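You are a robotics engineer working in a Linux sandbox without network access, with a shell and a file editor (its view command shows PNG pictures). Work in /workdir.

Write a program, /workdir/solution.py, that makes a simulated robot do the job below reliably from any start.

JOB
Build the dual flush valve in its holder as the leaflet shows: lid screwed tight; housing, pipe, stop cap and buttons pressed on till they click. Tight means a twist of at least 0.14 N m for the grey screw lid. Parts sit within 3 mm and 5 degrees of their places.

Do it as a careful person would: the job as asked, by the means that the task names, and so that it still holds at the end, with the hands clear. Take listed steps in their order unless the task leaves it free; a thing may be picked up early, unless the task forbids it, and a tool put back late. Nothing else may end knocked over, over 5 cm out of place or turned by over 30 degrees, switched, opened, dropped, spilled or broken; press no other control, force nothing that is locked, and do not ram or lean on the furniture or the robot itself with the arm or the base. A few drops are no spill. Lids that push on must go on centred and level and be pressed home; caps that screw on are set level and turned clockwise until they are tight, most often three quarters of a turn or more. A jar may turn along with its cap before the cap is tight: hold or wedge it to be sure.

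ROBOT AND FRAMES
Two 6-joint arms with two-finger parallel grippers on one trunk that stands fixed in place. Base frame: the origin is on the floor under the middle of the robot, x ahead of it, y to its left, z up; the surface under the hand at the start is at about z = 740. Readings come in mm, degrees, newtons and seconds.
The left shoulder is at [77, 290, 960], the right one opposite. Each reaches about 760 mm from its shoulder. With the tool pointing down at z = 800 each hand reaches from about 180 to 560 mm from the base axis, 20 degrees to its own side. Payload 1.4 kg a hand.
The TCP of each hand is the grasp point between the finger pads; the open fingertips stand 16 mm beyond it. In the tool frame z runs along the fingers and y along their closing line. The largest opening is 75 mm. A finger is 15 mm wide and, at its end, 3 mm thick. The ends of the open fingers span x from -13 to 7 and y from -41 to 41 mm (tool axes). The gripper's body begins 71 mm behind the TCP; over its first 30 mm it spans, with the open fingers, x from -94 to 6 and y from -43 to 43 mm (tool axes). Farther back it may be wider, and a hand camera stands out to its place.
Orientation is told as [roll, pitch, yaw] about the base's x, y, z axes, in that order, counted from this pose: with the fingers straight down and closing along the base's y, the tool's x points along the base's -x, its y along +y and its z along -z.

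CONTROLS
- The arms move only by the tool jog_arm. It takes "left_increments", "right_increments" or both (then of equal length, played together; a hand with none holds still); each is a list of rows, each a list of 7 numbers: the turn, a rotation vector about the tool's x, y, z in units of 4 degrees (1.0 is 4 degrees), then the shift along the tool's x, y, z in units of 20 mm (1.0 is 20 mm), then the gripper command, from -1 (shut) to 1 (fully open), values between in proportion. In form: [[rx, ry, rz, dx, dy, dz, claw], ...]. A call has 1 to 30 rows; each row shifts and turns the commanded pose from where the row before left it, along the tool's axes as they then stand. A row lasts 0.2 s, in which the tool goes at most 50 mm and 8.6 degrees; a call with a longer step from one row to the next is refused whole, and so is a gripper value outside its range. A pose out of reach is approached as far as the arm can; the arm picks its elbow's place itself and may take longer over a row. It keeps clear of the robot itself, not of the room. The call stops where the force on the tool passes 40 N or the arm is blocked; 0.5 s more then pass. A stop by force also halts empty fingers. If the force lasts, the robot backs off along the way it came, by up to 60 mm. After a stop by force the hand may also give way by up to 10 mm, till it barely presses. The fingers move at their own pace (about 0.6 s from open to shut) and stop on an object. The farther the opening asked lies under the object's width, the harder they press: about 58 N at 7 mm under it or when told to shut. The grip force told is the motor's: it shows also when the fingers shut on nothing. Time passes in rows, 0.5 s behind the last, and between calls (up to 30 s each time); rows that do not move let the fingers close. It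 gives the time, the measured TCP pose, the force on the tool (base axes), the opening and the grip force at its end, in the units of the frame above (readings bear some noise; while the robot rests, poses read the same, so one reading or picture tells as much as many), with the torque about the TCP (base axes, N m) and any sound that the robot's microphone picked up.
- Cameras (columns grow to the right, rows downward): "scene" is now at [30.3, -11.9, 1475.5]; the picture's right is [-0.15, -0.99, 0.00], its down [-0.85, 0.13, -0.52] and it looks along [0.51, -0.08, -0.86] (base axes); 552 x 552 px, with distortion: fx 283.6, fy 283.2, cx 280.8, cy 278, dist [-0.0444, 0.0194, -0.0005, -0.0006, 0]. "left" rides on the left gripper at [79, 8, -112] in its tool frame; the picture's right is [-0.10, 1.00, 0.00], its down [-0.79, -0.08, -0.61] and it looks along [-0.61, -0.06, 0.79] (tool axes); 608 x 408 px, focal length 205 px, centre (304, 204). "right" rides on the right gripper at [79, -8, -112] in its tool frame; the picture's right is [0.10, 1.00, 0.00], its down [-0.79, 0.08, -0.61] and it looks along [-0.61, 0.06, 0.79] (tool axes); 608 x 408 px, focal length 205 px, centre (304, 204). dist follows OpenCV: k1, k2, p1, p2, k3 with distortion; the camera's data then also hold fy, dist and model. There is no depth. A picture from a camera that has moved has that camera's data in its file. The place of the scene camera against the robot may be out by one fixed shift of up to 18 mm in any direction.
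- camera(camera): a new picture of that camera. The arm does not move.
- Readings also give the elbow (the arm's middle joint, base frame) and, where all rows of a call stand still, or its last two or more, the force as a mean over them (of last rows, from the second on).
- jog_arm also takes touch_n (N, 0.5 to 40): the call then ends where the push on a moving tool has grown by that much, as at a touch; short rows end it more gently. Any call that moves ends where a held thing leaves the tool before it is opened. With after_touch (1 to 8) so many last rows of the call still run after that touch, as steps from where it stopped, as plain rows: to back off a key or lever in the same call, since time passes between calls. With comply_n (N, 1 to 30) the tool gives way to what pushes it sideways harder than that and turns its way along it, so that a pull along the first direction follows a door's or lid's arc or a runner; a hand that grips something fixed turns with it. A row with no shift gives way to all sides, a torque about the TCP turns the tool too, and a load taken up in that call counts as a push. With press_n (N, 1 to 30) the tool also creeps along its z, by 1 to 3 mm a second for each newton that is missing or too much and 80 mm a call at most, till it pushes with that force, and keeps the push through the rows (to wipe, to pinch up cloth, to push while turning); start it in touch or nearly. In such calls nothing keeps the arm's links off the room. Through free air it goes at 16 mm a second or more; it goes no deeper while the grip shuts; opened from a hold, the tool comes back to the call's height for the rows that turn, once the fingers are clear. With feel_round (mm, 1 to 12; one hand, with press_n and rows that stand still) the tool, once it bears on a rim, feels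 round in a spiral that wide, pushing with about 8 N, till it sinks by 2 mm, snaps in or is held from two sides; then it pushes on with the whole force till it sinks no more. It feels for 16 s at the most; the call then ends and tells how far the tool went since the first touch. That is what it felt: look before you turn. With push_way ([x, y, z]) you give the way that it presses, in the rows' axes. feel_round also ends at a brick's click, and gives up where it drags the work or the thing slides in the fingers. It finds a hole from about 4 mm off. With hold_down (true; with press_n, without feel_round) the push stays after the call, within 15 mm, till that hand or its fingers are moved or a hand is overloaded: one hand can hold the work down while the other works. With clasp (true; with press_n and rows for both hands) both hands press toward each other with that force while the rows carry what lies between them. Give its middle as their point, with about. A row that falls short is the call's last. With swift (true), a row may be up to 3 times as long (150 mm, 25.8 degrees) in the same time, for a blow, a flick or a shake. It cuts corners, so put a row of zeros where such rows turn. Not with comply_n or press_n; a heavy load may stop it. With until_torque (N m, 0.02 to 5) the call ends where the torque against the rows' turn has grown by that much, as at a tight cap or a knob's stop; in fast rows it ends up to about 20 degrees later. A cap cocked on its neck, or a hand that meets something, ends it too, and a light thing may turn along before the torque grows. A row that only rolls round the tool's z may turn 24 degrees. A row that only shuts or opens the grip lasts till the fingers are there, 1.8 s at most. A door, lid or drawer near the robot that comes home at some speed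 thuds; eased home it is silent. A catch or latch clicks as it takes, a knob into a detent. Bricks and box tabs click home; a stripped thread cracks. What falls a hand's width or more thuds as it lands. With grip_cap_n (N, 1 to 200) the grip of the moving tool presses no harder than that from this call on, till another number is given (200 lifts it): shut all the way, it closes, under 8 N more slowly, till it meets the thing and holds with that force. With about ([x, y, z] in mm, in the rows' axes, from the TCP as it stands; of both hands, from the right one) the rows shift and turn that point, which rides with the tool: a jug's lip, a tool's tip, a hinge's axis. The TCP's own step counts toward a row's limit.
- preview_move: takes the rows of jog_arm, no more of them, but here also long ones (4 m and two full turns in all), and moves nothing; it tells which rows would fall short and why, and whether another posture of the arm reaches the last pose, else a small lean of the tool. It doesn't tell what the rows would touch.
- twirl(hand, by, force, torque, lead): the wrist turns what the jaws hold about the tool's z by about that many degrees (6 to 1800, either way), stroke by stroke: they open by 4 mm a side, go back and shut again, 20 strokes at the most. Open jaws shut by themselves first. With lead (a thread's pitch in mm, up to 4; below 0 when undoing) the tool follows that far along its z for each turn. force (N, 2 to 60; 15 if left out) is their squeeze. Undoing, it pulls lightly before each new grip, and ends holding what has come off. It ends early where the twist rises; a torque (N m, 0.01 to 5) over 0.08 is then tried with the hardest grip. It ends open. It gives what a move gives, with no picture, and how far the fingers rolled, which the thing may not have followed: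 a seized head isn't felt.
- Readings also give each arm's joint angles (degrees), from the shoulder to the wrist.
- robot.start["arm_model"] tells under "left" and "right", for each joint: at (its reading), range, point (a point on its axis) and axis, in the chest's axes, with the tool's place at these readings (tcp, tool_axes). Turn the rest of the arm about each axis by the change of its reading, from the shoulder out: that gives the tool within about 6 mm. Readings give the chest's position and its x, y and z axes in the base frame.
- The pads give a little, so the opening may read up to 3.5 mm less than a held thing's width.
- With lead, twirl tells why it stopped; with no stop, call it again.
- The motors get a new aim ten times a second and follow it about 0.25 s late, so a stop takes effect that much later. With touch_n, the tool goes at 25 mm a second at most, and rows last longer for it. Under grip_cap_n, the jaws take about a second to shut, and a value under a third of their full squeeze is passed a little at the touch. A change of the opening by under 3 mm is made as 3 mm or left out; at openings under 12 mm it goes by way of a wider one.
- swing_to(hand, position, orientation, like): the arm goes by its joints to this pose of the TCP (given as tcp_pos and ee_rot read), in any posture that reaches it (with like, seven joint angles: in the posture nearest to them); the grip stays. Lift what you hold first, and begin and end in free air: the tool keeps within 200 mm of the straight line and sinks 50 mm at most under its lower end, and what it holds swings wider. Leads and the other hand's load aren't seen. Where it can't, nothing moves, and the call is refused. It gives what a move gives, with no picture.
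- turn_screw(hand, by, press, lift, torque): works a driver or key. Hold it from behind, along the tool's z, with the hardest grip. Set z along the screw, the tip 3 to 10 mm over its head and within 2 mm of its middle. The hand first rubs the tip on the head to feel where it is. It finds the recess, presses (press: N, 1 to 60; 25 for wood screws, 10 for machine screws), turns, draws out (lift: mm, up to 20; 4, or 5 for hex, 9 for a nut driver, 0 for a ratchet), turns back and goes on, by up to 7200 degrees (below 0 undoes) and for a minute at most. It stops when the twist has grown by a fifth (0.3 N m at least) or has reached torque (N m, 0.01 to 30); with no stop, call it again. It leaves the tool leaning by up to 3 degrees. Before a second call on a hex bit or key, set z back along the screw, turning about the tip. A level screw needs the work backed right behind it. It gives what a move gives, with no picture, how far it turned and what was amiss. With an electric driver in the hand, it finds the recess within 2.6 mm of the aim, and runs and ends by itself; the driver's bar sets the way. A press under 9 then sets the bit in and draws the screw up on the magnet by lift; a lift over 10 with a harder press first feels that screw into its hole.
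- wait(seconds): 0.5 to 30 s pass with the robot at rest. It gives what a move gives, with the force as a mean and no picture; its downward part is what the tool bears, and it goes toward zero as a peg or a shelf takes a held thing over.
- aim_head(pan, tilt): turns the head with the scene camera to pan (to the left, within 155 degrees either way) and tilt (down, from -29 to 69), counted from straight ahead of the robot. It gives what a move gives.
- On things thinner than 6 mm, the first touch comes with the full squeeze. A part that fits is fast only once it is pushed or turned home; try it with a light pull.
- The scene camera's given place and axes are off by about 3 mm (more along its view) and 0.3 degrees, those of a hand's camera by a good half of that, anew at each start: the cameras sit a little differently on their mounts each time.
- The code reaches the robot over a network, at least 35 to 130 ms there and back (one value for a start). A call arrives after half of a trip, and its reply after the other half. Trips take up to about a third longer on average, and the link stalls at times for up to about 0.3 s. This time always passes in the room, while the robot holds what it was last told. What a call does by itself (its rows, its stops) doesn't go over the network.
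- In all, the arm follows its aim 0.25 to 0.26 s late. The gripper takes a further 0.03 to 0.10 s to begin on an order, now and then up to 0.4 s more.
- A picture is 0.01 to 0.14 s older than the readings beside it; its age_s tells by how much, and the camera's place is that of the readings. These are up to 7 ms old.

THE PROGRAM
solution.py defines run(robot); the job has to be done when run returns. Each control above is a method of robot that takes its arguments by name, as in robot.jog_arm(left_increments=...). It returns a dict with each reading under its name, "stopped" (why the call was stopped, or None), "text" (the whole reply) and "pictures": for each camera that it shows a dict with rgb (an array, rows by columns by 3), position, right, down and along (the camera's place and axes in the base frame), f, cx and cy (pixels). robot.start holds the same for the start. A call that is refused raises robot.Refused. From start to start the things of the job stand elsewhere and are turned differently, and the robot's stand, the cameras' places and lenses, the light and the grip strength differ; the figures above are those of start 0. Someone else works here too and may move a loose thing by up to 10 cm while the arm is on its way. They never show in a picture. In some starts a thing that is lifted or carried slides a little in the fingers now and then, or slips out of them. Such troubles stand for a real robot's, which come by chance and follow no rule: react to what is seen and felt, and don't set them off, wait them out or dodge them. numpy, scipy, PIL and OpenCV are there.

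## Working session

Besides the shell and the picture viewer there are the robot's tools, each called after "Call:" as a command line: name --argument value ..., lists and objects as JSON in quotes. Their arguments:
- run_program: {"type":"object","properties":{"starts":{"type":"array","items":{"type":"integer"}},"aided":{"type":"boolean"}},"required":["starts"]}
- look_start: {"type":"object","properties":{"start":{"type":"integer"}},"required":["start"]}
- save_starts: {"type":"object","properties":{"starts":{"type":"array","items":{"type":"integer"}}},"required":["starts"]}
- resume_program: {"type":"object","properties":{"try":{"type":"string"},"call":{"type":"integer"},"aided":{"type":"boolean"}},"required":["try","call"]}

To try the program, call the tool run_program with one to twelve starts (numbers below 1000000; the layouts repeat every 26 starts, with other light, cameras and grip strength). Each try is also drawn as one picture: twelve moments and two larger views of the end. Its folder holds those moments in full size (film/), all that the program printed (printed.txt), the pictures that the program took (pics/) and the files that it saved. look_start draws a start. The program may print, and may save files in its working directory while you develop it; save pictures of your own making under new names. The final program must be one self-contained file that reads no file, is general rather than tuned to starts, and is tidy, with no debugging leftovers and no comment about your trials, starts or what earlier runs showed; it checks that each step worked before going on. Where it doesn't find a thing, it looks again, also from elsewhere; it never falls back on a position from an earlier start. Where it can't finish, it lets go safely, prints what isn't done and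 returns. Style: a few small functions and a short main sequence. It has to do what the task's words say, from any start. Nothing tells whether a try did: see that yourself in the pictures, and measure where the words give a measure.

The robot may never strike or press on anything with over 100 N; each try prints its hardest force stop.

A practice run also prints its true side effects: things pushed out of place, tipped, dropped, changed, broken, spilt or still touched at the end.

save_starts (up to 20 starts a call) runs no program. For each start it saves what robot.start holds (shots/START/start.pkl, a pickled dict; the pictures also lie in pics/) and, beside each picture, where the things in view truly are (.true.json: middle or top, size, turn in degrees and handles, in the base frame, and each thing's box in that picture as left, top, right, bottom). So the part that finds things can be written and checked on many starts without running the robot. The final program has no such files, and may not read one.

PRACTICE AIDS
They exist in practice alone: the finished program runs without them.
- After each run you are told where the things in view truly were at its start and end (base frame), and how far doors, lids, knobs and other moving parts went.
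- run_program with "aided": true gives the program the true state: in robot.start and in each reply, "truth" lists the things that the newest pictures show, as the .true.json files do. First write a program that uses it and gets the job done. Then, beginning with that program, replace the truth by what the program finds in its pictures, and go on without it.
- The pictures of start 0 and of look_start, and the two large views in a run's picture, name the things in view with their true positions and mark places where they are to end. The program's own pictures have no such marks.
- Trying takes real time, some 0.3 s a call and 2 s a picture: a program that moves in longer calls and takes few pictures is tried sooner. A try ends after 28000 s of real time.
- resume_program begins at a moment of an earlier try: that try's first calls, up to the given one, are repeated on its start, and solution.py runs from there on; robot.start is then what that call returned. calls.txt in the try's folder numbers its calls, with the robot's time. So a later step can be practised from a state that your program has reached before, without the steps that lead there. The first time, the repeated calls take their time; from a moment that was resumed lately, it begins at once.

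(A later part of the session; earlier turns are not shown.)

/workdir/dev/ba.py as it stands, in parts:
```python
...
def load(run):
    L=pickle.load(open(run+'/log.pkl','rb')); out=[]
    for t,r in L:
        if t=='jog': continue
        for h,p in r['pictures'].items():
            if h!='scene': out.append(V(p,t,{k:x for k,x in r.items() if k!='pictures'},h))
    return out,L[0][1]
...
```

```bash
cd /workdir; cat dev/base.py; cat dev/geo.py
```

```text
import numpy as np, pickle, time
from scipy.spatial.transform import Rotation as Rot
R0=np.diag([-1.,1,-1])
def rot(rpy): return Rot.from_euler('xyz',rpy,degrees=True).as_matrix()@R0
def rpy(R): return Rot.from_matrix(R@R0).as_euler('xyz',degrees=True)
def rv(v): return Rot.from_rotvec(np.radians(v)).as_matrix()
def Rz(a): return rv([0,0,a])
def Ry(a): return rv([0,a,0])
def Rx(a): return rv([a,0,0])
SIDE={'left':1,'right':-1}
def ik(hand,p,R):
    w=np.asarray(p)-R@[44,0,166.3]-[60,300*SIDE[hand],960]
    a=np.degrees(np.arctan2(w[1],w[0]))
    pitch,lean,roll=Rot.from_matrix(Rz(-a)@R@R0).as_euler('YXZ',degrees=True)
    r=np.hypot(w[0],w[1])-20+74*np.sin(np.radians(pitch)); z=w[2]+74*np.cos(np.radians(pitch))
    d=np.hypot(r,z); L1,L2=264,252.24
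    if d>L1+L2-0.01 or d<30: return None
    e=np.degrees(np.arccos((d*d-L1*L1-L2*L2)/(2*L1*L2)))
    q2=np.degrees(np.arctan2(r,z)-np.arccos((d*d+L1*L1-L2*L2)/(2*L1*d)))
    q4=e+13.76
    s=SIDE[hand]
    return np.array([-s*a,q2,q4,pitch+180-q2-q4,90+s*lean,s*roll])
def fk(hand,q):
    s=SIDE[hand]; A=Rz(-s*q[0]); pitch=q[1]+q[2]+q[3]-180
    R=A@Ry(pitch)@Rx(s*(q[4]-90))@Rz(s*q[5])@R0
    w=[20,0,0]+Ry(q[1])@[0,0,264]+Ry(q[1]+q[2]-90)@[245,0,60]+Ry(pitch)@[0,0,-74]
    return [60,300*s,960]+A@w+R@[44,0,166.3],R
LO=np.array([-148,-88,15,-88,2,-118]);HI=np.array([173,118,175,88,178,118])
def margin(hand,p,R):
    q=ik(hand,p,R)
    return -99 if q is None else float(min((q-LO).min(),(HI-q).min()))
class X:
    def __init__(s,robot):
        s.r=robot; s.last=robot.start; s.log=[('start',robot.start)]; s.claw={'left':1,'right':1}
        s.cmd={h:s.pose(h) for h in SIDE}
    def pose(s,h): return np.array(s.last[h+'_tcp_pos']),rot(s.last[h+'_ee_rot'])
    def q(s,h): return np.delete(s.last[h+'_joint angles'],2)
    def note(s,tag,r): s.log.append((tag,{**r,'cmd':dict(s.cmd)}))
    def jog(s,h,rows,**kw):
        s.last=s.r.jog_arm(**{h+'_increments':[[float(x) for x in r] for r in rows]},**kw); s.note('jog',s.last)
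        if s.last['stopped']: print('STOP',s.last['stopped'])
        return s.last
    def play(s,h,poses,**kw):
        for i in range(0,len(poses),30):
            rows=[]
            for p,R in poses[i:i+30]:
                p0,Ra=s.cmd[h]
                rows.append([*(Rot.from_matrix(Ra.T@R).as_rotvec(degrees=True)/4),*(Ra.T@(p-p0)/20),s.claw[h]]); s.cmd[h]=(np.array(p,float),R)
            s.jog(h,rows,**kw)
    def move(s,h,p,R,step=35,astep=7,rest=1,**kw):
        p0,Ra=s.cmd[h]
        w=Rot.from_matrix(Ra.T@R).as_rotvec(degrees=True); d=np.asarray(p)-p0
        n=int(max(1,np.ceil(np.linalg.norm(d)/step),np.ceil(np.linalg.norm(w)/astep)))
        P=[(p0+d*i/n,Ra@rv(w*i/n)) for i in range(1,n+1)]
        m=min(margin(h,*a) for a in P)
        if m<0.5: print('path margin',m)
        s.play(h,P+P[-1:]*rest,**kw)
    def jmove(s,h,p,R,rest=1):
        a=ik(h,*s.cmd[h]); b=ik(h,p,R)
        for n in range(1,200):
            P=[fk(h,a+(b-a)*i/n) for i in range(n+1)]
            if all(np.linalg.norm(u[0]-v[0])<40 and Rot.from_matrix(u[1].T@v[1]).magnitude()<0.135 for u,v in zip(P,P[1:])): break
        s.play(h,P[1:]+P[-1:]*rest)
    def pic(s,c,tag='pic'):
        r=s.r.camera(camera=c); s.note(tag,{**s.last,**r}); return r
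    def save(s): pickle.dump(s.log,open('log.pkl','wb'))
import cv2
import numpy as np
from scipy.spatial.transform import Rotation

UP = np.array([0.0, 0.0, 1.0])


def unit(v):
    return v / np.maximum(np.linalg.norm(v, axis=-1, keepdims=True), 1e-9)


def pose(turn=(0, 0, 0), shift=(0, 0, 0)):
    """4x4 pose from a rotation vector (degrees) and a shift (mm)."""
    T = np.eye(4)
    T[:3, :3] = cv2.Rodrigues(np.radians(np.asarray(turn, float)))[0]
    T[:3, 3] = shift
    return T


def at(x=0.0, y=0.0, z=0.0, yaw=0.0):
    return pose((0, 0, yaw), (x, y, z))


def inv(T):
    out = np.eye(4)
    out[:3, :3] = T[:3, :3].T
    out[:3, 3] = -T[:3, :3].T @ T[:3, 3]
    return out


def apply(T, points):
    return points @ T[:3, :3].T + T[:3, 3]


def twist(T):
    """Rotation vector (degrees) and shift (mm) of a pose."""
    return np.r_[Rotation.from_matrix(T[:3, :3]).as_rotvec(degrees=True), T[:3, 3]]


def spaced(length, step=2.5):
    n = max(2, int(length / step + 0.618))
    return (np.arange(n)[:, None] + 0.5) / n


def edge_rows(points, along, face_a, face_b, bevel):
    """Edge samples as rows of point, tangent, the two faces' normals and the edge's radius."""
    columns = np.broadcast_arrays(points, along, face_a, face_b)
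    return np.c_[np.hstack(columns), np.full(len(points), bevel)]


class Round:
    """Upright cylinder, with a bore if `hole` is given."""

    def __init__(self, radius, z0, z1, hole=0.0, x=0.0, y=0.0, bevel=0.4):
        self.radius, self.z0, self.z1, self.hole, self.bevel = radius, z0, z1, hole, bevel
        self.centre = np.array([x, y, 0.0])

    def edges(self):
        rows = []
        for radius, side, bevel in ((self.radius, 1, self.bevel), (self.hole, -1, 0.4)):
            if radius > 0:
                a = 2 * np.pi * spaced(max(2 * np.pi * radius, 35))
                out = np.c_[np.cos(a), np.sin(a), 0 * a]
                for z, up in ((self.z0, -1), (self.z1, 1)):
                    core = self.centre + out * (radius - side * bevel) + UP * (z - up * bevel)
                    rows.append(edge_rows(core, np.cross(UP, out), side * out, up * UP, bevel))
        return np.vstack(rows)

    def limbs(self, eye):
        """The two lines where the wall turns away from the eye."""
        d = eye - self.centre
        mid, half = np.arctan2(d[1], d[0]), np.arccos(min(1, self.radius / max(np.hypot(*d[:2]), 1e-6)))
        height = self.z1 - self.z0 - 2 * self.bevel
        z = self.z0 + self.bevel + height * spaced(height)
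        rows = []
        for a in (mid - half, mid + half):
            out = np.array([np.cos(a), np.sin(a), 0])
            rows.append(edge_rows(self.centre + out * self.radius + UP * z, UP, out + unit(d), out - unit(d), 0))
        return np.vstack(rows) if height > 3 and half > 0 else np.zeros((0, 13))

    def hides(self, p, d, slack):
        """Which segments from p to p + d pass through the solid, shrunk by slack."""
        p = p - self.centre
        lo, hi = slab(p[:, 2], d[:, 2], self.z0 + slack, self.z1 - slack)
        a, b = (d[:, :2] ** 2).sum(1) + 1e-9, (p[:, :2] * d[:, :2]).sum(1)
        gap = (p[:, :2] ** 2).sum(1) - b * b / a
        half = np.sqrt(np.maximum((self.radius - slack) ** 2 - gap, 0) / a)
        lo, hi = np.maximum(lo, -b / a - half), np.minimum(hi, -b / a + half)
        if not self.hole:
            return lo < hi
        half = np.sqrt(np.maximum((self.hole + slack) ** 2 - gap, 0) / a)
        return (lo < hi) & ((lo < -b / a - half) | (hi > -b / a + half))

    def distance(self, p):
        r = np.hypot(p[..., 0] - self.centre[0], p[..., 1] - self.centre[1])
        side = np.maximum(r - self.radius, self.hole - r if self.hole else -1e3)
        return corner_distance(side, np.maximum(self.z0 - p[..., 2], p[..., 2] - self.z1))


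class Prism:
    """Upright prism over a convex outline, listed anticlockwise."""

    def __init__(self, outline, z0, z1, bevel=0.4):
        self.corners = np.c_[np.array(outline, float), np.zeros(len(outline))]
        self.sides = np.roll(self.corners, -1, 0) - self.corners
        self.normals = unit(np.cross(self.sides, UP))
        self.offsets = (self.normals * self.corners).sum(1)
        self.z0, self.z1, self.bevel = z0, z1, bevel

    def edges(self):
        rows, b = [], self.bevel
        for corner, side, out, before in zip(self.corners, self.sides, self.normals, np.roll(self.normals, 1, 0)):
            line = corner + side * spaced(np.linalg.norm(side)) - b * out
            rows += [edge_rows(line + UP * (z - up * b), unit(side), out, up * UP, b)
                     for z, up in ((self.z0, -1), (self.z1, 1))]
            if out @ before < 0.8:
                z = self.z0 + (self.z1 - self.z0) * spaced(self.z1 - self.z0)
                rows.append(edge_rows(corner - b * (out + before) / (1 + out @ before) + UP * z, UP, out, before, b))
        return np.vstack(rows)

    def limbs(self, eye):
        return np.zeros((0, 13))

    def hides(self, p, d, slack):
        lo, hi = slab(p[:, 2], d[:, 2], self.z0 + slack, self.z1 - slack)
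        rate = d @ self.normals.T + 1e-12
        cut = (self.offsets - slack - p @ self.normals.T) / rate
        return np.maximum(lo, np.where(rate < 0, cut, 0).max(1)) < np.minimum(hi, np.where(rate > 0, cut, 1).min(1))

    def distance(self, p):
        side = (p @ self.normals.T - self.offsets).max(-1)
        return corner_distance(side, np.maximum(self.z0 - p[..., 2], p[..., 2] - self.z1))


def slab(z, dz, z0, z1):
    a, b = (z0 - z) / (dz + 1e-12), (z1 - z) / (dz + 1e-12)
    return np.maximum(np.minimum(a, b), 0), np.minimum(np.maximum(a, b), 1)


def corner_distance(a, b):
    return np.hypot(np.maximum(a, 0), np.maximum(b, 0)) + np.minimum(np.maximum(a, b), 0)


def box(x0, x1, y0, y1, z0, z1, bevel=0.4):
    return Prism([(x0, y0), (x1, y0), (x1, y1), (x0, y1)], z0, z1, bevel)


class Shape:
    def __init__(self, *solids):
        self.solids = solids
        self.rows = np.vstack([s.edges() for s in solids])
        self.middle = (self.rows[:, :3].min(0) + self.rows[:, :3].max(0)) / 2
        self.reach = np.linalg.norm(self.rows[:, :3] - self.middle, axis=1).max() + 1

    def hides(self, p, eye, slack=0.3):
        d = eye - p
        t = np.clip(((self.middle - p) * d).sum(1) / (d * d).sum(1), 0, 1)
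        near = np.flatnonzero(np.linalg.norm(p + t[:, None] * d - self.middle, axis=1) < self.reach - min(slack, 0))
        hidden = np.zeros(len(p), bool)
        for solid in self.solids if len(near) else ():
            hidden[near] |= solid.hides(p[near], d[near], slack)
        return hidden

    def outline(self, eye, keep=None):
        """Edge points seen from the eye, their outward normals across the line of sight, and which are silhouettes."""
        rows = np.vstack([self.rows] + [s.limbs(eye) for s in self.solids])
        p, along, a, b, bevel = rows[:, :3], rows[:, 3:6], rows[:, 6:9], rows[:, 9:12], rows[:, 12:]
        sight = unit(eye - p)
        facing = ((a * sight).sum(1) > 0).astype(int) + ((b * sight).sum(1) > 0)
        across = np.cross(along, sight)
        normal = unit(across) * np.sign((across * (a + b)).sum(1, keepdims=True) + 1e-9)
        p = p + bevel * np.where(facing[:, None] == 1, normal, unit(a + b))
        if keep is None:
            keep = (facing > 0) & (np.linalg.norm(across, axis=1) > 0.25)
            keep[keep] = ~self.hides((p + 0.6 * bevel * unit(a + b))[keep], eye)
        return p[keep], normal[keep], facing[keep] == 1, keep

    def distance(self, p):
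        return np.min([s.distance(p) for s in self.solids], axis=0)
```

```bash
cd /workdir; cat dev/dims.py; cat dev/ba.py; cat dev/e5.py
```

```text
from dev.geo import *
def dee(R,x0,n=14):
    a=np.arccos(x0/R); t=np.linspace(-a,a,n); return np.c_[R*np.cos(t),R*np.sin(t)]
D0={
'holder':dict(x0=-75,x1=75,w=45,t=6,R=28,r=19.5,h=24,p0=-55,p1=-41,pw=7,ph=24,f0=33,f1=57,fi=15.5,fo=23,fh=36,bh=24,sx0=-64,sx1=64,sy=34,sr=4,sh=7),
'seat':dict(rs=18.5,z1=14,rf=30,z2=18,rd=26,z3=26,rb=10,z4=30,rp=4,z5=72,xr=-48,xa=-56,wa=7,za0=14,za1=20,rsl=5,zs=55,rr=3,xs=45,ro=14.5,ri=11,zs0=14,zs1=36,wb=8,zb1=20,H=116),
'washer':dict(R=21.5,r=11,H=4),
'tube':dict(R=20.5,z1=3,r=9,rc=14,zc0=20,zc1=23,H=96),
'blue':dict(R=21.5,r=10.5,H=30,b=2.5),
'ring':dict(R=16.5,r=10.5,H=9),
'green':dict(R=14.5,r=3.7,H=28,b=2.5),
'cap':dict(R=8,H=14,b=2),
'pipe':dict(R=10.5,r=8.5,H=120),
'housing':dict(R=28.5,r=26.5,z1=16,z2=44,z3=98,rn=25.5,rni=23.5,H=114,s0=82,s1=88,bw=5),
'lid':dict(R=29,z1=15,Rr=27.5,rr=25,z2=18,xa=-9,xb=15,sw=3,sl=7,H=23),
'large':dict(R=24,x0=-3,z0=9,H=16,xd=9,rd=4.2),
'small':dict(R=24,x0=6,z0=9,H=16,xd=15,rd=2.2),
}
def build(n,d):
    g=type('d',(),d)
    if n=='holder': return Shape(box(g.x0,g.x1,-g.w,g.w,0,g.t,1),Round(g.R,g.t,g.h,g.r,bevel=.8),box(g.p0,g.p1,-g.pw,g.pw,g.t,g.ph,.8),box(g.f0,g.f1,-g.fo,-g.fi,g.t,g.fh,1),box(g.f0,g.f1,g.fi,g.fo,g.t,g.fh,1),box(g.f0,g.f1,-g.fi,g.fi,g.t,g.bh,.8),*[Round(g.sr,g.t,g.sh,x=x,y=y) for x in(g.sx0,g.sx1) for y in(-g.sy,g.sy)])
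    if n=='seat': return Shape(Round(g.rs,0,g.z1),Round(g.rf,g.z1,g.z2),Round(g.rd,g.z2,g.z3,bevel=1),Round(g.rb,g.z3,g.z4,bevel=1),Round(g.rp,g.z4,g.z5,bevel=1.5),box(g.xa,-28,-g.wa,g.wa,g.za0,g.za1),Round(g.rsl,g.za1,g.zs,x=g.xr),Round(g.rr,g.zs,g.H,x=g.xr,bevel=1.5),Round(g.ro,g.zs0,g.zs1,g.ri,x=g.xs),box(28,g.xs-g.ri,-g.wb,g.wb,g.za0,g.zb1))
    if n=='tube': return Shape(Round(g.R,0,g.z1),Round(g.r,g.z1,g.H,bevel=2),Round(g.rc,g.zc0,g.zc1))
    if n in('washer','ring','pipe'): return Shape(Round(g.R,0,g.H,g.r,bevel=.7))
    if n in('blue','green'): return Shape(Round(g.R,0,g.H,g.r,bevel=g.b))
    if n=='cap': return Shape(Round(g.R,0,g.H,bevel=g.b))
    if n=='housing':
        bars=[Prism(apply(at(yaw=a),np.array([(g.r-.4,-g.bw,0),(g.R-.4,-g.bw,0),(g.R-.4,g.bw,0),(g.r-.4,g.bw,0)]))[:,:2],g.z1,g.z2,.1) for a in(45,135,225,315)]
        return Shape(Round(g.R,0,g.z1,g.r),Round(g.R,g.z2,g.s0,g.r,bevel=.01),Round(g.R,g.s1,g.z3,g.r,bevel=.01),Round(g.R-.01,g.s0,g.s1,g.r,bevel=0),Round(g.rn,g.z3,g.H,g.rni),*bars)
    if n=='lid': return Shape(Round(g.R,0,g.z1),Round(g.Rr,g.z1,g.z2,g.rr),*[box(x-g.sw,x+g.sw,-g.sl,g.sl,g.z1,g.H) for x in(g.xa,g.xb)])
    if n in('large','small'): return Shape(Prism(dee(g.R,g.x0),g.z0,g.H),Round(g.rd,g.H-.5,g.H+.05,x=g.xd,bevel=0))
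KEY={'valve seat':'seat','red seal washer':'washer','grey lift tube':'tube','blue float':'blue','steel ring weight':'ring','green float':'green','white valve housing':'housing','black overflow pipe':'pipe','yellow stop cap':'cap','grey screw lid':'lid','large flush button':'large','small flush button':'small'}
import pickle,sys,os
from dev.geo import *
from dev.dims import *
np.set_printoptions(suppress=True,precision=2,linewidth=200)
GRIP=np.zeros((408,608),np.uint8)
cv2.fillPoly(GRIP,[np.array([[258,160],[232,168],[130,255],[120,408],[490,408],[480,255],[376,168],[348,160],[344,252],[262,252]])],1)
class V:
    def __init__(s,p,tag='',r=None,h=None):
        s.rgb=p['rgb']; s.f=p['f']; s.c=np.array([p['cx'],p['cy']])-.5; s.tag=tag; s.r=r; s.h=h
        s.T0=np.eye(4); s.T0[:3,:3]=Rotation.from_matrix(np.c_[p['right'],p['down'],p['along']]).as_matrix(); s.T0[:3,3]=p['position']; s.T=s.T0.copy()
    def prep(s):
        im=cv2.GaussianBlur(s.rgb.astype(np.float32),(0,0),.6)
        s.gx=cv2.Scharr(im,-1,1,0)/32; s.gy=cv2.Scharr(im,-1,0,1)/32
    def free(s): s.gx=s.gy=None
    def field(s,blur):
        xx,yy,xy=(s.gx**2).sum(2),(s.gy**2).sum(2),(s.gx*s.gy).sum(2)
        return cv2.GaussianBlur(np.dstack([xx-yy,2*xy])/(xx+yy+150)[...,None],(0,0),blur)
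    def px(s,X,T=None):
        x=apply(inv(s.T if T is None else T),X); return x[:,:2]/np.maximum(x[:,2:],1)*s.f+s.c
def samp(im,uv):
    return cv2.remap(im,uv[...,0].astype(np.float32),uv[...,1].astype(np.float32),cv2.INTER_LINEAR)
def contour(v,name,S,P,m=4):
    T=P[name]; eye=v.T[:3,3]
    p,n,sil,keep=S[name].outline(apply(inv(T),eye))
    X=apply(T,p); N=n@T[:3,:3].T; uv=v.px(X)
    ok=(uv>m).all(1)&(uv<[608-m,408-m]).all(1)&(apply(inv(v.T),X)[:,2]>30)
    ok[ok]=GRIP[uv[ok,1].astype(int),uv[ok,0].astype(int)]==0
    for o in P:
        if o!=name and ok.any(): ok[ok]=~S[o].hides(apply(inv(P[o]),X[ok]),apply(inv(P[o]),eye),-1)
    e=apply(inv(T),eye); sil=sil.copy()
    sil[ok]=~S[name].hides((p+n*.9+(p-e))[ok],e,0)
    from scipy.spatial import cKDTree
    a=ok&sil; b=np.flatnonzero(ok&~sil)
    if a.any() and len(b):
        dd,j=cKDTree(uv[a]).query(uv[b]); ok[b[(dd<3)&(np.abs((N[a][j]*N[b]).sum(1))>.7)]]=False
    keep[np.flatnonzero(keep)[~ok]]=False
    X,N,uv,sil=X[ok],N[ok],uv[ok],sil[ok]
    nc=N@v.T[:3,:3]; k=np.linalg.norm(nc[:,:2],axis=1,keepdims=True); z=apply(inv(v.T),X)[:,2:]
    return dict(X=X,uv=uv,n=nc[:,:2]/k,g=N*v.f/z/k,sil=sil,keep=keep)
def peaks(v,c,R):
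    s=np.arange(-R,R+.1,.5); uv=c['uv'][:,None]+s[None,:,None]*c['n'][:,None]
    gx,gy=samp(v.gx,uv),samp(v.gy,uv); nx,ny=c['n'][:,0,None,None],c['n'][:,1,None,None]
    a=np.linalg.norm(gx*nx+gy*ny,axis=2); b=np.linalg.norm(gx*ny-gy*nx,axis=2)
    a=cv2.GaussianBlur(a,(3,1),0)
    l,m,r=a[:,:-2],a[:,1:-1],a[:,2:]
    ok=(m>l)&(m>=r)&(m>2*b[:,1:-1])
    return s[1:-1]+.25*(l-r)/np.minimum(l+r-2*m,-1e-6)*ok, ok*m*m/(m*m+100)
def assign(off,w,pred,sig):
    e=w*np.exp(-.5*((off-pred[:,None])/sig)**2); t=e.sum(1)
    return (e*off).sum(1)/(t+1e-9), t/(t+.3)
def overlay(v,S,P,c,size,n=400,names=None,dots=True):
    d=np.array(c,float)-v.T[:3,3]; Dd=np.linalg.norm(d); z=d/Dd
    x=unit(np.cross(z,UP)); y=np.cross(z,x); f=n*Dd/size
    K=np.array([[v.f,0,v.c[0]],[0,v.f,v.c[1]],[0,0,1]])
    H=K@v.T[:3,:3].T@np.c_[x,y,z]@np.linalg.inv([[f,0,n/2],[0,f,n/2],[0,0,1]])
    im=cv2.warpPerspective(v.rgb[...,::-1],H,(n,n),flags=cv2.INTER_CUBIC|cv2.WARP_INVERSE_MAP)
    im=(255*(im/255.)**.75).astype(np.uint8)
    for name in names or P:
        k=contour(v,name,S,P)
        if len(k['uv']) and dots:
            for u,s in zip(cv2.perspectiveTransform(k['uv'][None],np.linalg.inv(H))[0],k['sil']): cv2.circle(im,tuple(int(a) for a in np.clip(u*16,-1e6,1e6)),14,(0,255,0) if s else (255,0,255),-1,cv2.LINE_AA,4)
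    return im
def true_poses(truth,S):
    P={}
    for t in truth:
        if t['name'] not in KEY: continue
        n=KEY[t['name']]; R=at(yaw=t['yaw'])
        if t['tilt']>45: R=R@pose((0,t['tilt'],0))
        P[n]=at(*t['centre'])@R@at(*-S[n].middle)
        if t['tilt']<45: P[n][2,3]=t['foot_top_z'][0]
    return P
def load(run):
    L=pickle.load(open(run+'/log.pkl','rb')); out=[]
    for t,r in L:
        if t=='jog': continue
        for h,p in r['pictures'].items():
            if h!='scene': out.append(V(p,t,{k:x for k,x in r.items() if k!='pictures'},h))
    return out,L[0][1]
def coarse(v,S,P,names,span=6,step=1.):
    C=[contour(v,n,S,P,-20) if 0 else contour(v,n,S,P) for n in names]; X=np.vstack([c['X'][c['sil']] for c in C]); n=np.vstack([c['n'][c['sil']] for c in C])
    if len(X)<10: return 0
    k=max(1,len(X)//400); X,n=X[::k],n[::k]
    d=np.c_[n[:,0]**2-n[:,1]**2,2*n[:,0]*n[:,1]]; F=v.field(2.5*step)
    g=np.arange(-span,span+.01,step); W=np.array(np.meshgrid(g,g,g)).reshape(3,-1).T
    x=np.einsum('kij,ni->knj',Rotation.from_rotvec(W,degrees=True).as_matrix(),apply(inv(v.T),X))
    sc=(samp(F,x[...,:2]/x[...,2:]*v.f+v.c)*d).sum((1,2))
    v.T=v.T@pose(W[sc.argmax()]); return sc.max()/len(X)
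def fitcam(v,S,P,names,sigs=((6,4),(4,2),(3,1),(2,.7)),prior=(4,4,4,8,8,8)):
    Tp=v.T.copy()
    for R,sig in sigs:
        C=[c for c in (contour(v,n,S,P) for n in names) if len(c['X'])]
        if not C: return 0,None
        c={k:np.concatenate([a[k] for a in C]) for k in C[0]}
        off,w=peaks(v,c,R); w*=np.where(c['sil'],1,.5)[:,None]
        g=c['g']@v.T[:3,:3]; J=-np.c_[np.radians(np.cross(apply(inv(v.T),c['X']),g)),g]
        e=twist(inv(Tp)@v.T); Wp=np.diag(1/np.array(prior)**2); d=np.zeros(6)
        for i in range(6):
            y,ww=assign(off,w,J@d,sig); A=J.T@(J*ww[:,None])/sig**2/4
            d=np.linalg.solve(A+Wp,J.T@(ww*y)/sig**2/4-Wp@e)
        v.T=v.T@pose(d[:3],d[3:])
    return ww.mean(),A
def run(robot):
    x=X(robot); h='right'
    np.set_printoptions(suppress=True,precision=1,linewidth=200)
    def show(tag):
        p,R=x.cmd[h]; a,b=x.pose(h)
        print(tag,'c-P',p-P,'p-P',a-P,'c-q',ik(h,p,R)-x.q(h),'F',np.array(x.last.get(h+'_mean force',x.last[h+'_wrist_force'])))
    def said(): print('   ',[l for l in x.last['text'].split('\n') if not l.startswith(('left_','right_','chest','head','time','right joints'))])
    x.jmove('right',[250,-200,950],rot([0,-30,40]))
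    R=rot([0,-70,51]); L=np.array([390,100,900.])
    x.jmove('left',L,rot([0,0,-39]))
    x.jmove('right',L+[0,0,10]-R@[0,0,150]-R@[79,-8,0],R,2)
    for yaw,claw in ((-39,1),(-129,1),(-129,-1),(-84,0),(51,0),(6,1)):
        x.claw['left']=claw; x.jmove('left',L,rot([0,0,yaw]),4); x.pic('right','grip'); x.pic('left','own')
    x.jmove('left',L+[0,0,50],rot([0,-35,-84]),3); x.pic('right','grip'); x.pic('scene','sc')
    x.claw['left']=1; x.jmove('left',[250,450,1000],rot([0,0,20]))
    x.claw[h]=-1
    P=np.array([470,-440,756.]);R=rot([0,0,-10])
    x.jmove(h,P+[0,-20,170],rot([0,-10,-10])); x.move(h,P+[0,0,30],R); show('above')
    for dz in (10,0,-10,-20,-30,-40,-50): x.move(h,P+[0,0,dz],R,step=5,rest=2); show('push')
    for d in ([6,0,-50],[12,0,-50],[0,0,-50],[-12,0,-50],[0,0,-50],[0,10,-50],[0,-10,-50],[0,0,-50],[0,0,-20],[0,0,30]): x.move(h,P+d,R,step=5,rest=2); show('side')
    def cmdz(): print('   ',robot.preview_move(right_increments=[[0,0,0,0,0,40,-1]])['text'][30:140])
    cmdz()
    x.move(h,P+[0,0,-30],R,step=3,rest=0,touch_n=4); show('touch'); said(); cmdz()
    Z=[[0]*6+[-1]]
    x.jog(h,Z*3); show('zero'); cmdz()
    x.jog(h,Z*5,press_n=8); show('press8'); said(); cmdz()
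    x.jog(h,Z*3); show('zero'); cmdz()
    x.jog(h,Z*15,press_n=25); show('press25'); said(); cmdz()
    x.jog(h,Z*3); show('zero'); cmdz()
    x.jog(h,Z*3,press_n=10,feel_round=4); show('feel'); said(); cmdz()
    x.jog(h,[[0,0,0,0,0,-.5,-1]]*4+Z*2); show('up40'); cmdz()
    x.save()
```

```bash
cd /workdir; cat runs/008_start0/printed.txt | cut -c1-330; cat lay.py; cat dev/kfit.py dev/k2.py; python -c "
import pickle;d=pickle.load(open('dev/b2.pkl','rb'));print(type(d),len(d));
D=[x for x in (d if not isinstance(d,dict) else [d]) if isinstance(x,dict)]
for x in D:
  print(list(x)[:20])
"
```

```text
above c-P [ 0.  0. 30.] p-P [-1.4 -1.7 37.7] c-q [ 0.4  1.4 -0.7 -0.2  0.4  0.6] F [-3.9  0.9  1.7]
push c-P [ 0.  0. 10.] p-P [ 3.7 -3.2 20.8] c-q [ 0.4  1.3  0.4 -0.6  0.4  0.5] F [-3.1  0.3  2.1]
push c-P [0. 0. 0.] p-P [ 5.9 -4.  11. ] c-q [ 0.4  1.1  0.8 -0.5  0.4  0.5] F [-1.1 -0.2  2.7]
push c-P [  0.   0. -10.] p-P [ 6.5 -4.   2. ] c-q [ 0.4  1.3  0.9 -0.5  0.4  0.5] F [-0.5 -0.7  2.8]
push c-P [  0.   0. -20.] p-P [ 7.2 -4.1 -1.2] c-q [ 0.4  2.   1.  -1.2  0.3  0.5] F [-0.7 -0.4  5.8]
push c-P [  0.   0. -30.] p-P [ 7.2 -4.2 -2.3] c-q [ 0.3  3.1  1.  -2.4  0.3  0.5] F [-6.7  1.2  8.7]
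push c-P [  0.   0. -40.] p-P [ 7.2 -4.3 -3.1] c-q [ 0.3  4.2  1.2 -3.7  0.3  0.4] F [-8.2  1.9 12.3]
push c-P [  0.   0. -50.] p-P [ 7.5 -4.5 -4. ] c-q [ 0.3  5.   1.8 -5.4  0.2  0.4] F [-8.3  1.6 16.1]
side c-P [  6.   0. -50.] p-P [ 8.  -4.3 -4. ] c-q [ 0.5  5.1  1.2 -5.9  0.1  0.6] F [-8.3  2.  15.9]
side c-P [ 12.   0. -50.] p-P [ 8.8 -4.  -3.9] c-q [ 0.5  4.9  1.2 -6.9 -0.2  0.6] F [-9.4  2.  15.5]
side c-P [  0.   0. -50.] p-P [ 8.  -4.6 -3.9] c-q [ 0.2  4.3  3.2 -6.6 -0.3  0.2] F [ 4.6 -2.  16.4]
side c-P [-12.   0. -50.] p-P [ 6.5 -6.3 -3.7] c-q [-0.1  4.5  3.4 -4.8 -0.3 -0.2] F [ 5.3 -1.2 17.1]
side c-P [  0.   0. -50.] p-P [ 7.5 -4.3 -3.9] c-q [ 0.2  5.1  1.6 -5.3 -0.3  0.2] F [-7.4  2.4 16.2]
side c-P [  0.  10. -50.] p-P [ 8.2 -2.7 -3.7] c-q [ 0.7  4.4  3.1 -6.  -1.2  0.8] F [ 3.1 -2.9 16.9]
side c-P [  0. -10. -50.] p-P [ 6.9 -7.  -4.1] c-q [-0.6  5.1  1.3 -5.5 -0.2 -0.8] F [-7.7  4.1 16.1]
side c-P [  0.   0. -50.] p-P [ 8.1 -4.3 -3.7] c-q [ 0.2  4.4  2.9 -6.3 -0.2  0.2] F [ 3.8 -1.7 16.3]
side c-P [  0.   0. -20.] p-P [ 7.9 -4.1 -1.3] c-q [ 0.2  1.3  2.2 -2.2 -0.2  0.2] F [ 7.8 -3.   6.8]
side c-P [ 0.  0. 30.] p-P [-6.2  0.4 15. ] c-q [ 0.1 -2.  -0.1  0.2 -0.2  0.2] F [ 2.  -0.8 -3.2]
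    ow 1 (row 1: joint 2 at its end (1 is at the shoulder); short by 489.0 mm and 0.0 degrees; no clear posture re
STOP stopped in row 6 (right hand): the force on the tool changed by as much as was asked; the commanded pose now lies on the row's line, as far along as the tool got
touch c-P [  0.   0. -30.] p-P [-1.1 -1.6 12.7] c-q [ 0.2  4.1  2.2 -7.  -0.2  0.2] F [ 3.2 -1.2 -0.3]
    ["stopped in row 6 (right hand): the force on the tool changed by as much as was asked; the commanded pose now lies on the row's line, as far along as the tool got"]
    ow 1 (row 1: joint 2 at its end (1 is at the shoulder); short by 499.0 mm and 0.0 degrees; no clear posture re
zero c-P [  0.   0. -30.] p-P [-1.2 -1.6 12.7] c-q [ 0.2  4.1  2.2 -7.  -0.2  0.2] F [ 3.6 -1.3 -0.2]
    ow 1 (row 1: joint 2 at its end (1 is at the shoulder); short by 499.0 mm and 0.0 degrees; no clear posture re
press8 c-P [  0.   0. -30.] p-P [ 3.2 -3.   8.6] c-q [ 0.2  4.   1.7 -5.2 -0.2  0.2] F [ 2.1 -0.9  1.5]
    []
    ow 1 (row 1: joint 2 at its end (1 is at the shoulder); short by 517.0 mm and 0.0 degrees; no clear posture re
zero c-P [  0.   0. -30.] p-P [ 3.5 -3.2  8.2] c-q [ 0.2  4.   1.7 -5.  -0.2  0.2] F [-0.2 -0.1  2.8]
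    ow 1 (row 1: joint 2 at its end (1 is at the shoulder); short by 517.0 mm and 0.0 degrees; no clear posture re
press25 c-P [  0.   0. -30.] p-P [ 3.8 -3.6 -6.2] c-q [ 0.2  1.4  3.  -4.6 -0.2  0.3] F [-4.4  1.4 14.7]
    []
    ow 1 (row 1: joint 2 at its end (1 is at the shoulder); short by 586.0 mm and 0.0 degrees; no clear posture re
zero c-P [  0.   0. -30.] p-P [ 3.8 -3.6 -6.2] c-q [ 0.2  1.4  3.1 -4.7 -0.2  0.3] F [-6.5  1.7 23.4]
    ow 1 (row 1: joint 2 at its end (1 is at the shoulder); short by 586.0 mm and 0.0 degrees; no clear posture re
feel c-P [  0.   0. -30.] p-P [ 3.8 -2.1 -2.8] c-q [-0.1  2.   2.7 -4.7 -0.8 -0.3] F [-1.6  0.2 12. ]
    ['the right tool went since the first touch: [0.0, 0.2, 0.0]']
    ow 1 (row 1: joint 2 at its end (1 is at the shoulder); short by 551.0 mm and 0.0 degrees; no clear posture re
up40 c-P [  0.   0. -30.] p-P [-0.7  0.3  1.4] c-q [-0.1  2.4  2.8 -6.3 -0.5 -0.3] F [ 1.6 -0.8 -0.9]
    ow 1 (row 1: joint 2 at its end (1 is at the shoulder); short by 511.0 mm and 0.0 degrees; no clear posture re
import json,glob,pickle,sys
import numpy as np
def truth(s):
    d={}
    for f in glob.glob(f'shots/{s}/pics/*.true.json'):
        for t in json.load(open(f))['things']: d[t['name']]=t
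    return d
if __name__=='__main__':
    T={s:truth(s) for s in range(26) if glob.glob(f'shots/{s}/pics/*.true.json')}
    names=sorted({n for d in T.values() for n in d})
    for n in names:
        print(n)
        print('  '+' | '.join(f"{s}:{T[s][n]['centre'][0]:.0f},{T[s][n]['centre'][1]:.0f},{T[s][n]['centre'][2]:.0f} y{T[s][n]['yaw']:.0f} t{T[s][n]['tilt']}" for s in T if n in T[s]))
        print('  ',{tuple(T[s][n]['size']) for s in T if n in T[s]})
import sys; sys.path.insert(0,'/workdir')
from dev.ba import *
from dev import base as B
from scipy.optimize import least_squares
def FK(h,q):
    p,R=B.fk(h,q); T=np.eye(4); T[:3,:3]=R; T[:3,3]=p; return T
def prepkin(Vs):
    for v in Vs:
        q=np.delete(v.r[v.h+'_joint angles'],2); v.qj=q
        v.M=inv(FK(v.h,q))@v.T0
    for h in B.SIDE:
        Ms=[v.M for v in Vs if v.h==h]; M=Ms[0]@pose(*np.mean([twist(inv(Ms[0])@m) for m in Ms],0).reshape(2,3))
        for v in Vs:
            if v.h==h:
                v.M=M; H=v.T0@inv(M); v.qj=B.ik(h,H[:3,3],H[:3,:3])
def arms(q):
    a2=np.radians(q[1]); a3=np.radians(q[1]+q[2]-90-13.76); pit=np.radians(q[1]+q[2]+q[3]-180)
    w=-np.sin(pit)*.12
    t3=.252*np.cos(a3)*1.0+w; t2=.264*np.sin(a2)*1.7+t3
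    return np.array([0,t2,t3,w,0,0])
def model(v,x):
    return FK(v.h,v.qj+x[:6]+np.r_[0,x[6:9],0,0]*arms(v.qj))@v.M@pose(x[9:12],x[12:15])
def kfit(Vs,W=np.array([.3,.3,.3,1.5,1.5,1.5])):
    pr=np.r_[[3]*6,[3]*3,[.2]*3,[2]*3]
    return least_squares(lambda x:np.r_[np.concatenate([twist(inv(model(v,x))@v.T)/W for v in Vs]),x/pr],np.zeros(15),loss='cauchy').x
if __name__=='__main__':
    Vs,st=load('runs/006_start0'); prepkin(Vs)
    for v,T in zip(Vs,pickle.load(open('dev/cams.pkl','rb'))): v.T=T
    S={n:build(n,d) for n,d in D0.items()}; P=true_poses(st['truth'],S)
    for h in B.SIDE:
        G=[v for v in Vs if v.h==h and not np.allclose(v.T,v.T0)]; x=kfit(G); print(h,x)
        print(np.median(np.abs([twist(inv(model(v,x))@v.T) for v in G]),0))
        for v in Vs:
            if v.h==h: v.T=model(v,x)
    pickle.dump([v.T for v in Vs],open('dev/cams2.pkl','wb'))
    P['holder']=at(440,-60,740,-88); P['seat']=at(490,115,740,176)@at(*-S['seat'].middle*[1,1,0])
    rows=[]
    for tag,n,size in (('holder','holder',180),('valve seat','seat',150),('white valve housing','housing',140)):
        G=[v for v in Vs if v.tag==tag]; G=[G[0],G[2],G[-1],G[-2]]
        rows.append(np.hstack([overlay(v,S,P,apply(P[n],S[n].middle),size,420,[n]) for v in G]))
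    cv2.imwrite('v/a.png',np.vstack(rows))
import sys; sys.path.insert(0,'/workdir')
from dev.bundle import *
Vs,st=load('runs/006_start0'); prepkin(Vs)
D,P,Pp,Ps,Ts=pickle.load(open('dev/b2.pkl','rb'))
for v,T in zip(Vs,Ts):
    v.T=T
    v.lag=np.clip((B.ik(v.h,*v.r['cmd'][v.h])-v.qj)/.2,-1,1) if 'cmd' in v.r else np.zeros(6)
def chain(h,q,L):
    s=B.SIDE[h]
    T=at(60,300*s,960,-s*q[0])@pose(*L[0])@at(20)@pose((0,q[1],0))@pose(*L[1])@at(z=264)@pose((0,q[2]-90,0))@pose(*L[2])@at(245,0,60)@pose((0,q[3]-90,0))@pose(*L[3])@at(z=-74)@pose((s*(q[4]-90),0,0))@pose(*L[4])@at(yaw=s*q[5])@pose((0,180,0),(-44,0,-166.3))
    return T
G={'off':(6,3),'mount':(6,[.2]*3+[2]*3),'baset':(3,8),'baser':(3,1),'sag':(3,3),'gain':(6,1),'lag':(6,.3),'linkt':(15,2),'linkr':(15,.3),'h1':(12,.5)}
def mod(v,x):
    z=lambda k:x.get(k,np.zeros(G[k][0]))
    a=np.radians(v.qj)
    q=v.qj+z('off')+np.r_[0,z('sag'),0,0]*arms(v.qj)+z('gain')*np.radians(v.qj-[0,40,70,60,90,0])+z('lag')*v.lag+z('h1')[:6]*np.sin(a)+z('h1')[6:]*np.cos(a)
    c=at(60,300*B.SIDE[v.h],960)
    return c@pose(z('baser'),z('baset'))@inv(c)@chain(v.h,q,list(zip(z('linkr').reshape(5,3),z('linkt').reshape(5,3))))@v.M@pose(*z('mount').reshape(2,3))
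for h in ('right','left'):
    U=[v for i,v in enumerate(Vs) if v.h==h and (v.tag!='ramp' or i%4==0) and v.tag!='start']
    for keys in (['baset'],['baset','sag'],['baset','lag'],['baset','lag','gain'],['baset','lag','baser'],['baset','lag','linkt'],['baset','lag','linkt','linkr'],['lag','linkt'],['baset','lag','sag','gain','linkt','linkr','baser']):
        keys=['off','mount']+keys; pr=np.concatenate([np.broadcast_to(G[k][1],G[k][0]) for k in keys]); cut=np.cumsum([G[k][0] for k in keys])[:-1]
        un=lambda x:dict(zip(keys,np.split(x,cut)))
        x=least_squares(lambda x:np.r_[np.concatenate([twist(inv(mod(v,un(x)))@v.T)/[.1,.1,.1,.5,.5,.5] for v in U]),x/pr],pr*0,loss='soft_l1',max_nfev=15).x
        print(h,keys[2:],np.median(np.abs([twist(inv(mod(v,un(x)))@v.T) for v in U]),0)*1.48)
        if len(keys)==4 and keys[3]=='lag' or len(keys)>8: print('    ',{k:a.round(1).tolist() for k,a in un(x).items()})
<class 'tuple'> 5
['holder', 'seat', 'washer', 'tube', 'blue', 'ring', 'green', 'cap', 'pipe', 'housing', 'lid', 'large', 'small']
['seat', 'washer', 'tube', 'blue', 'ring', 'green', 'housing', 'pipe', 'cap', 'lid', 'large', 'small', 'holder']
['seat', 'washer', 'tube', 'blue', 'ring', 'green', 'housing', 'pipe', 'cap', 'lid', 'large', 'small', 'holder']
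['seat', 'washer', 'tube', 'blue', 'ring', 'green', 'housing', 'pipe', 'cap', 'lid', 'large', 'small', 'holder']
```

View /workdir/v/leaflet.png

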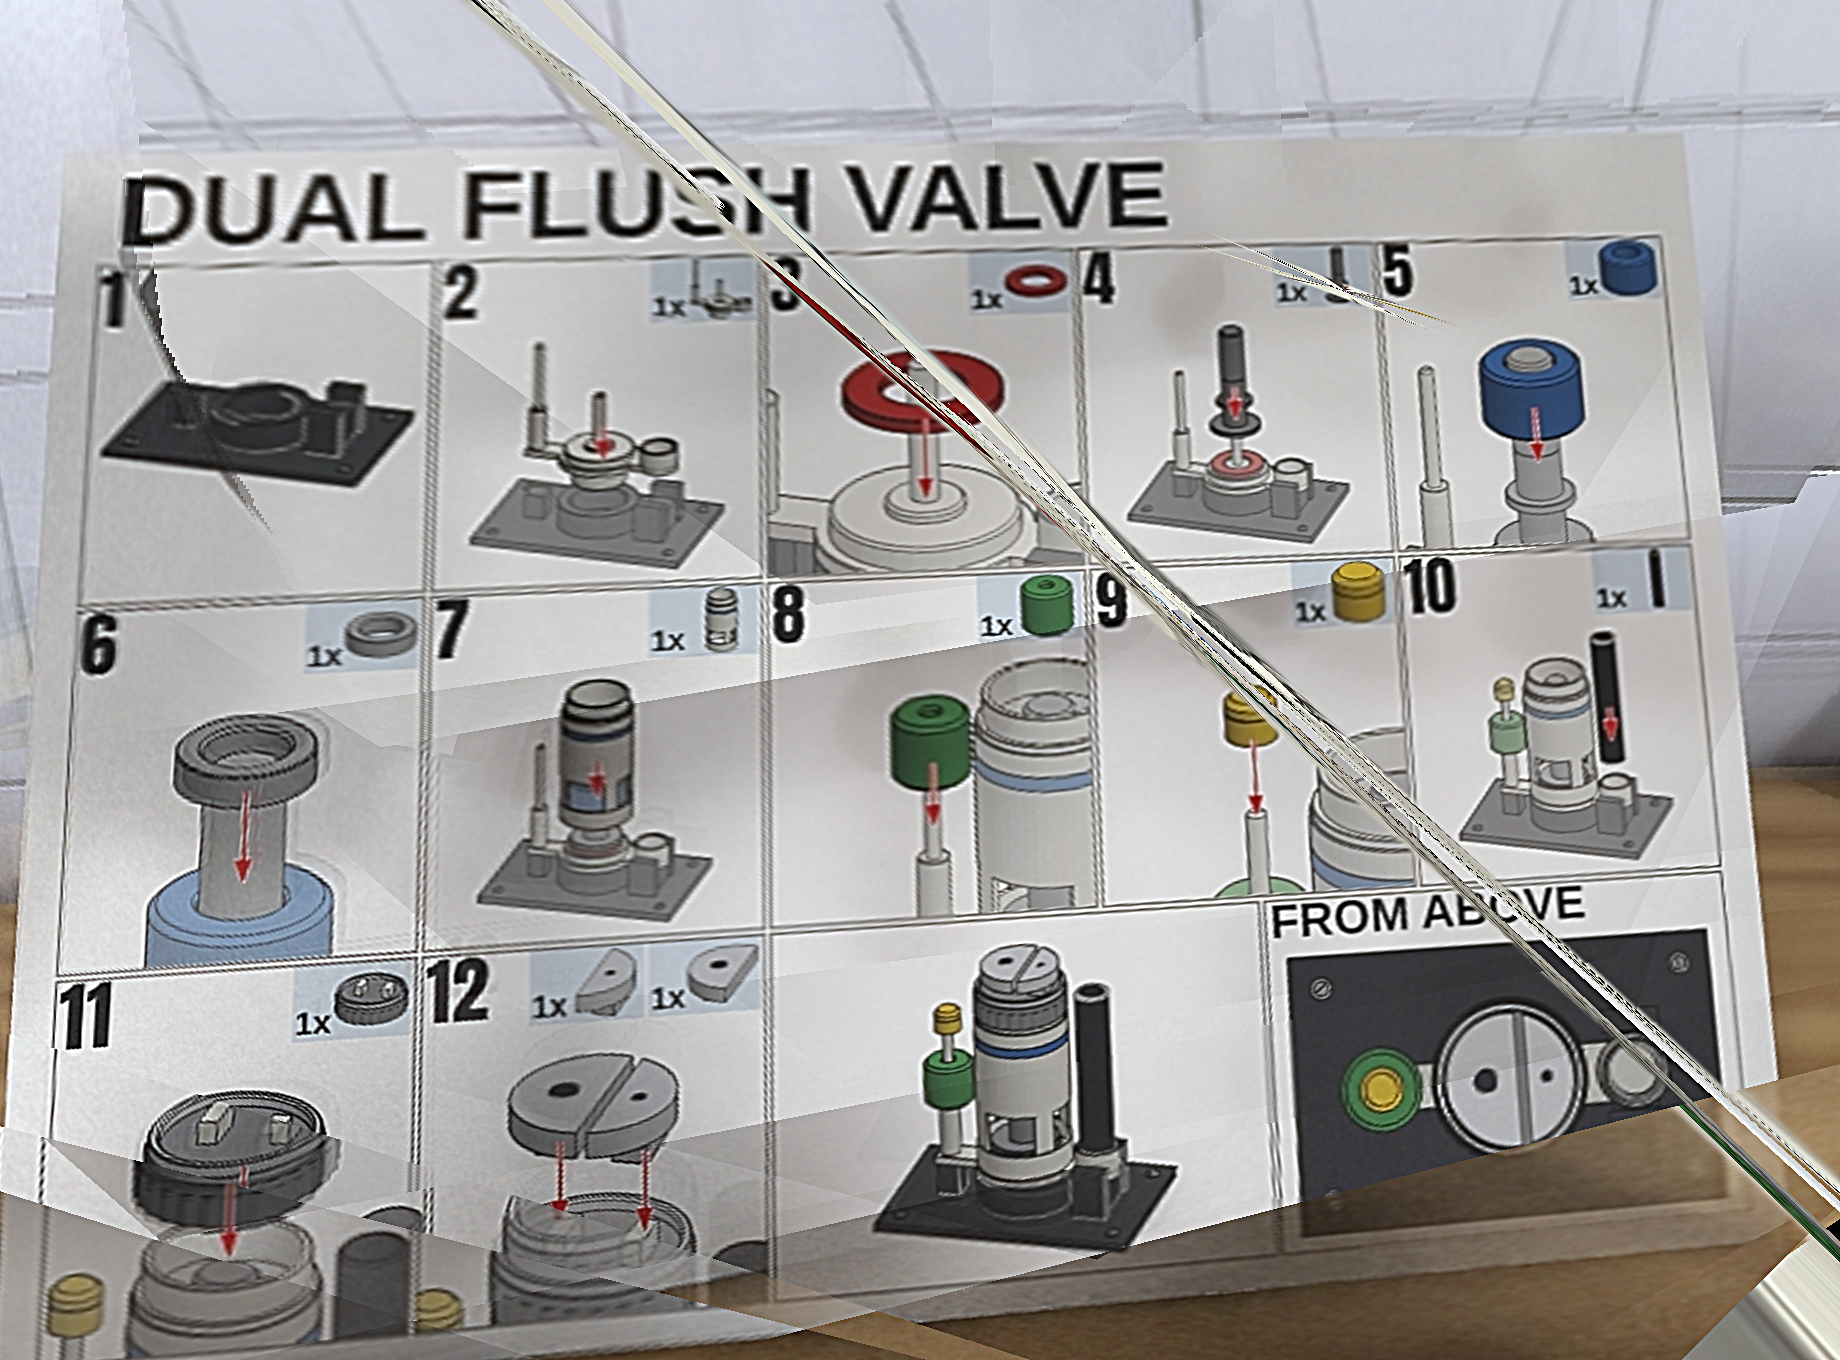

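```bash
cd /workdir; cat > /tmp/a.py <<'E'
import pickle,cv2,numpy as np
L=pickle.load(open('runs/008_start0/log.pkl','rb'))
G=[r['pictures']['right']['rgb'] for t,r in L if t=='grip']
O=[r['pictures']['left']['rgb'] for t,r in L if t=='own']
S=[r['pictures']['scene']['rgb'] for t,r in L if t=='sc']
print(len(G),len(O))
cv2.imwrite('v/a.png',np.vstack([np.hstack(G[:3]),np.hstack(G[3:6]),np.hstack([G[6],O[0],O[2]])])[...,::-1])
cv2.imwrite('v/b.png',cv2.resize(S[0],None,fx=2,fy=2,interpolation=cv2.INTER_CUBIC)[...,::-1])
print([r for t,r in L if t=='jog'][-5]['text'])
E
python /tmp/a.py
```

```text
7 6
time: 75.3
left_tcp_pos: [252.5, 448.9, 994.0]
left_ee_rot: [-1.0, 0.3, 19.4]
left_wrist_force: [0.4, -0.6, 0.3]
left_mean force: [0.17, -0.11, -0.22]
left_torque: [0.0, 0.01, 0.0]
left_finger_gap: 74.9
left_gripper_force: 0.0
left_joint angles: [-35.5, 3.4, 0.0, 97.9, 79.2, 89.1, -16.0]
left_elbow: [89.0, 320.9, 1223.9]
right_tcp_pos: [473.5, -443.2, 764.2]
right_ee_rot: [-0.3, -0.6, -10.0]
right_wrist_force: [0.1, 0.6, 3.2]
right_mean force: [-0.23, -0.12, 2.83]
right_torque: [-0.01, 0.05, 0.01]
right_finger_gap: 0.0
right_gripper_force: 45.3
right_joint angles: [-18.2, 58.1, 0.0, 67.6, 53.6, 90.2, -8.2]
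right_elbow: [292.0, -376.1, 1099.1]
right joints allow a turn about the tool's z of: [130.0, -110.0]
chest position: [0.1, -0.0, 960.0]
chest axes: [[1.0, 0.0, 0.0], [0.0, 1.0, 0.0], [0.0, 0.0, 1.0]]
head pan, tilt: [-8.8, 58.9]
```

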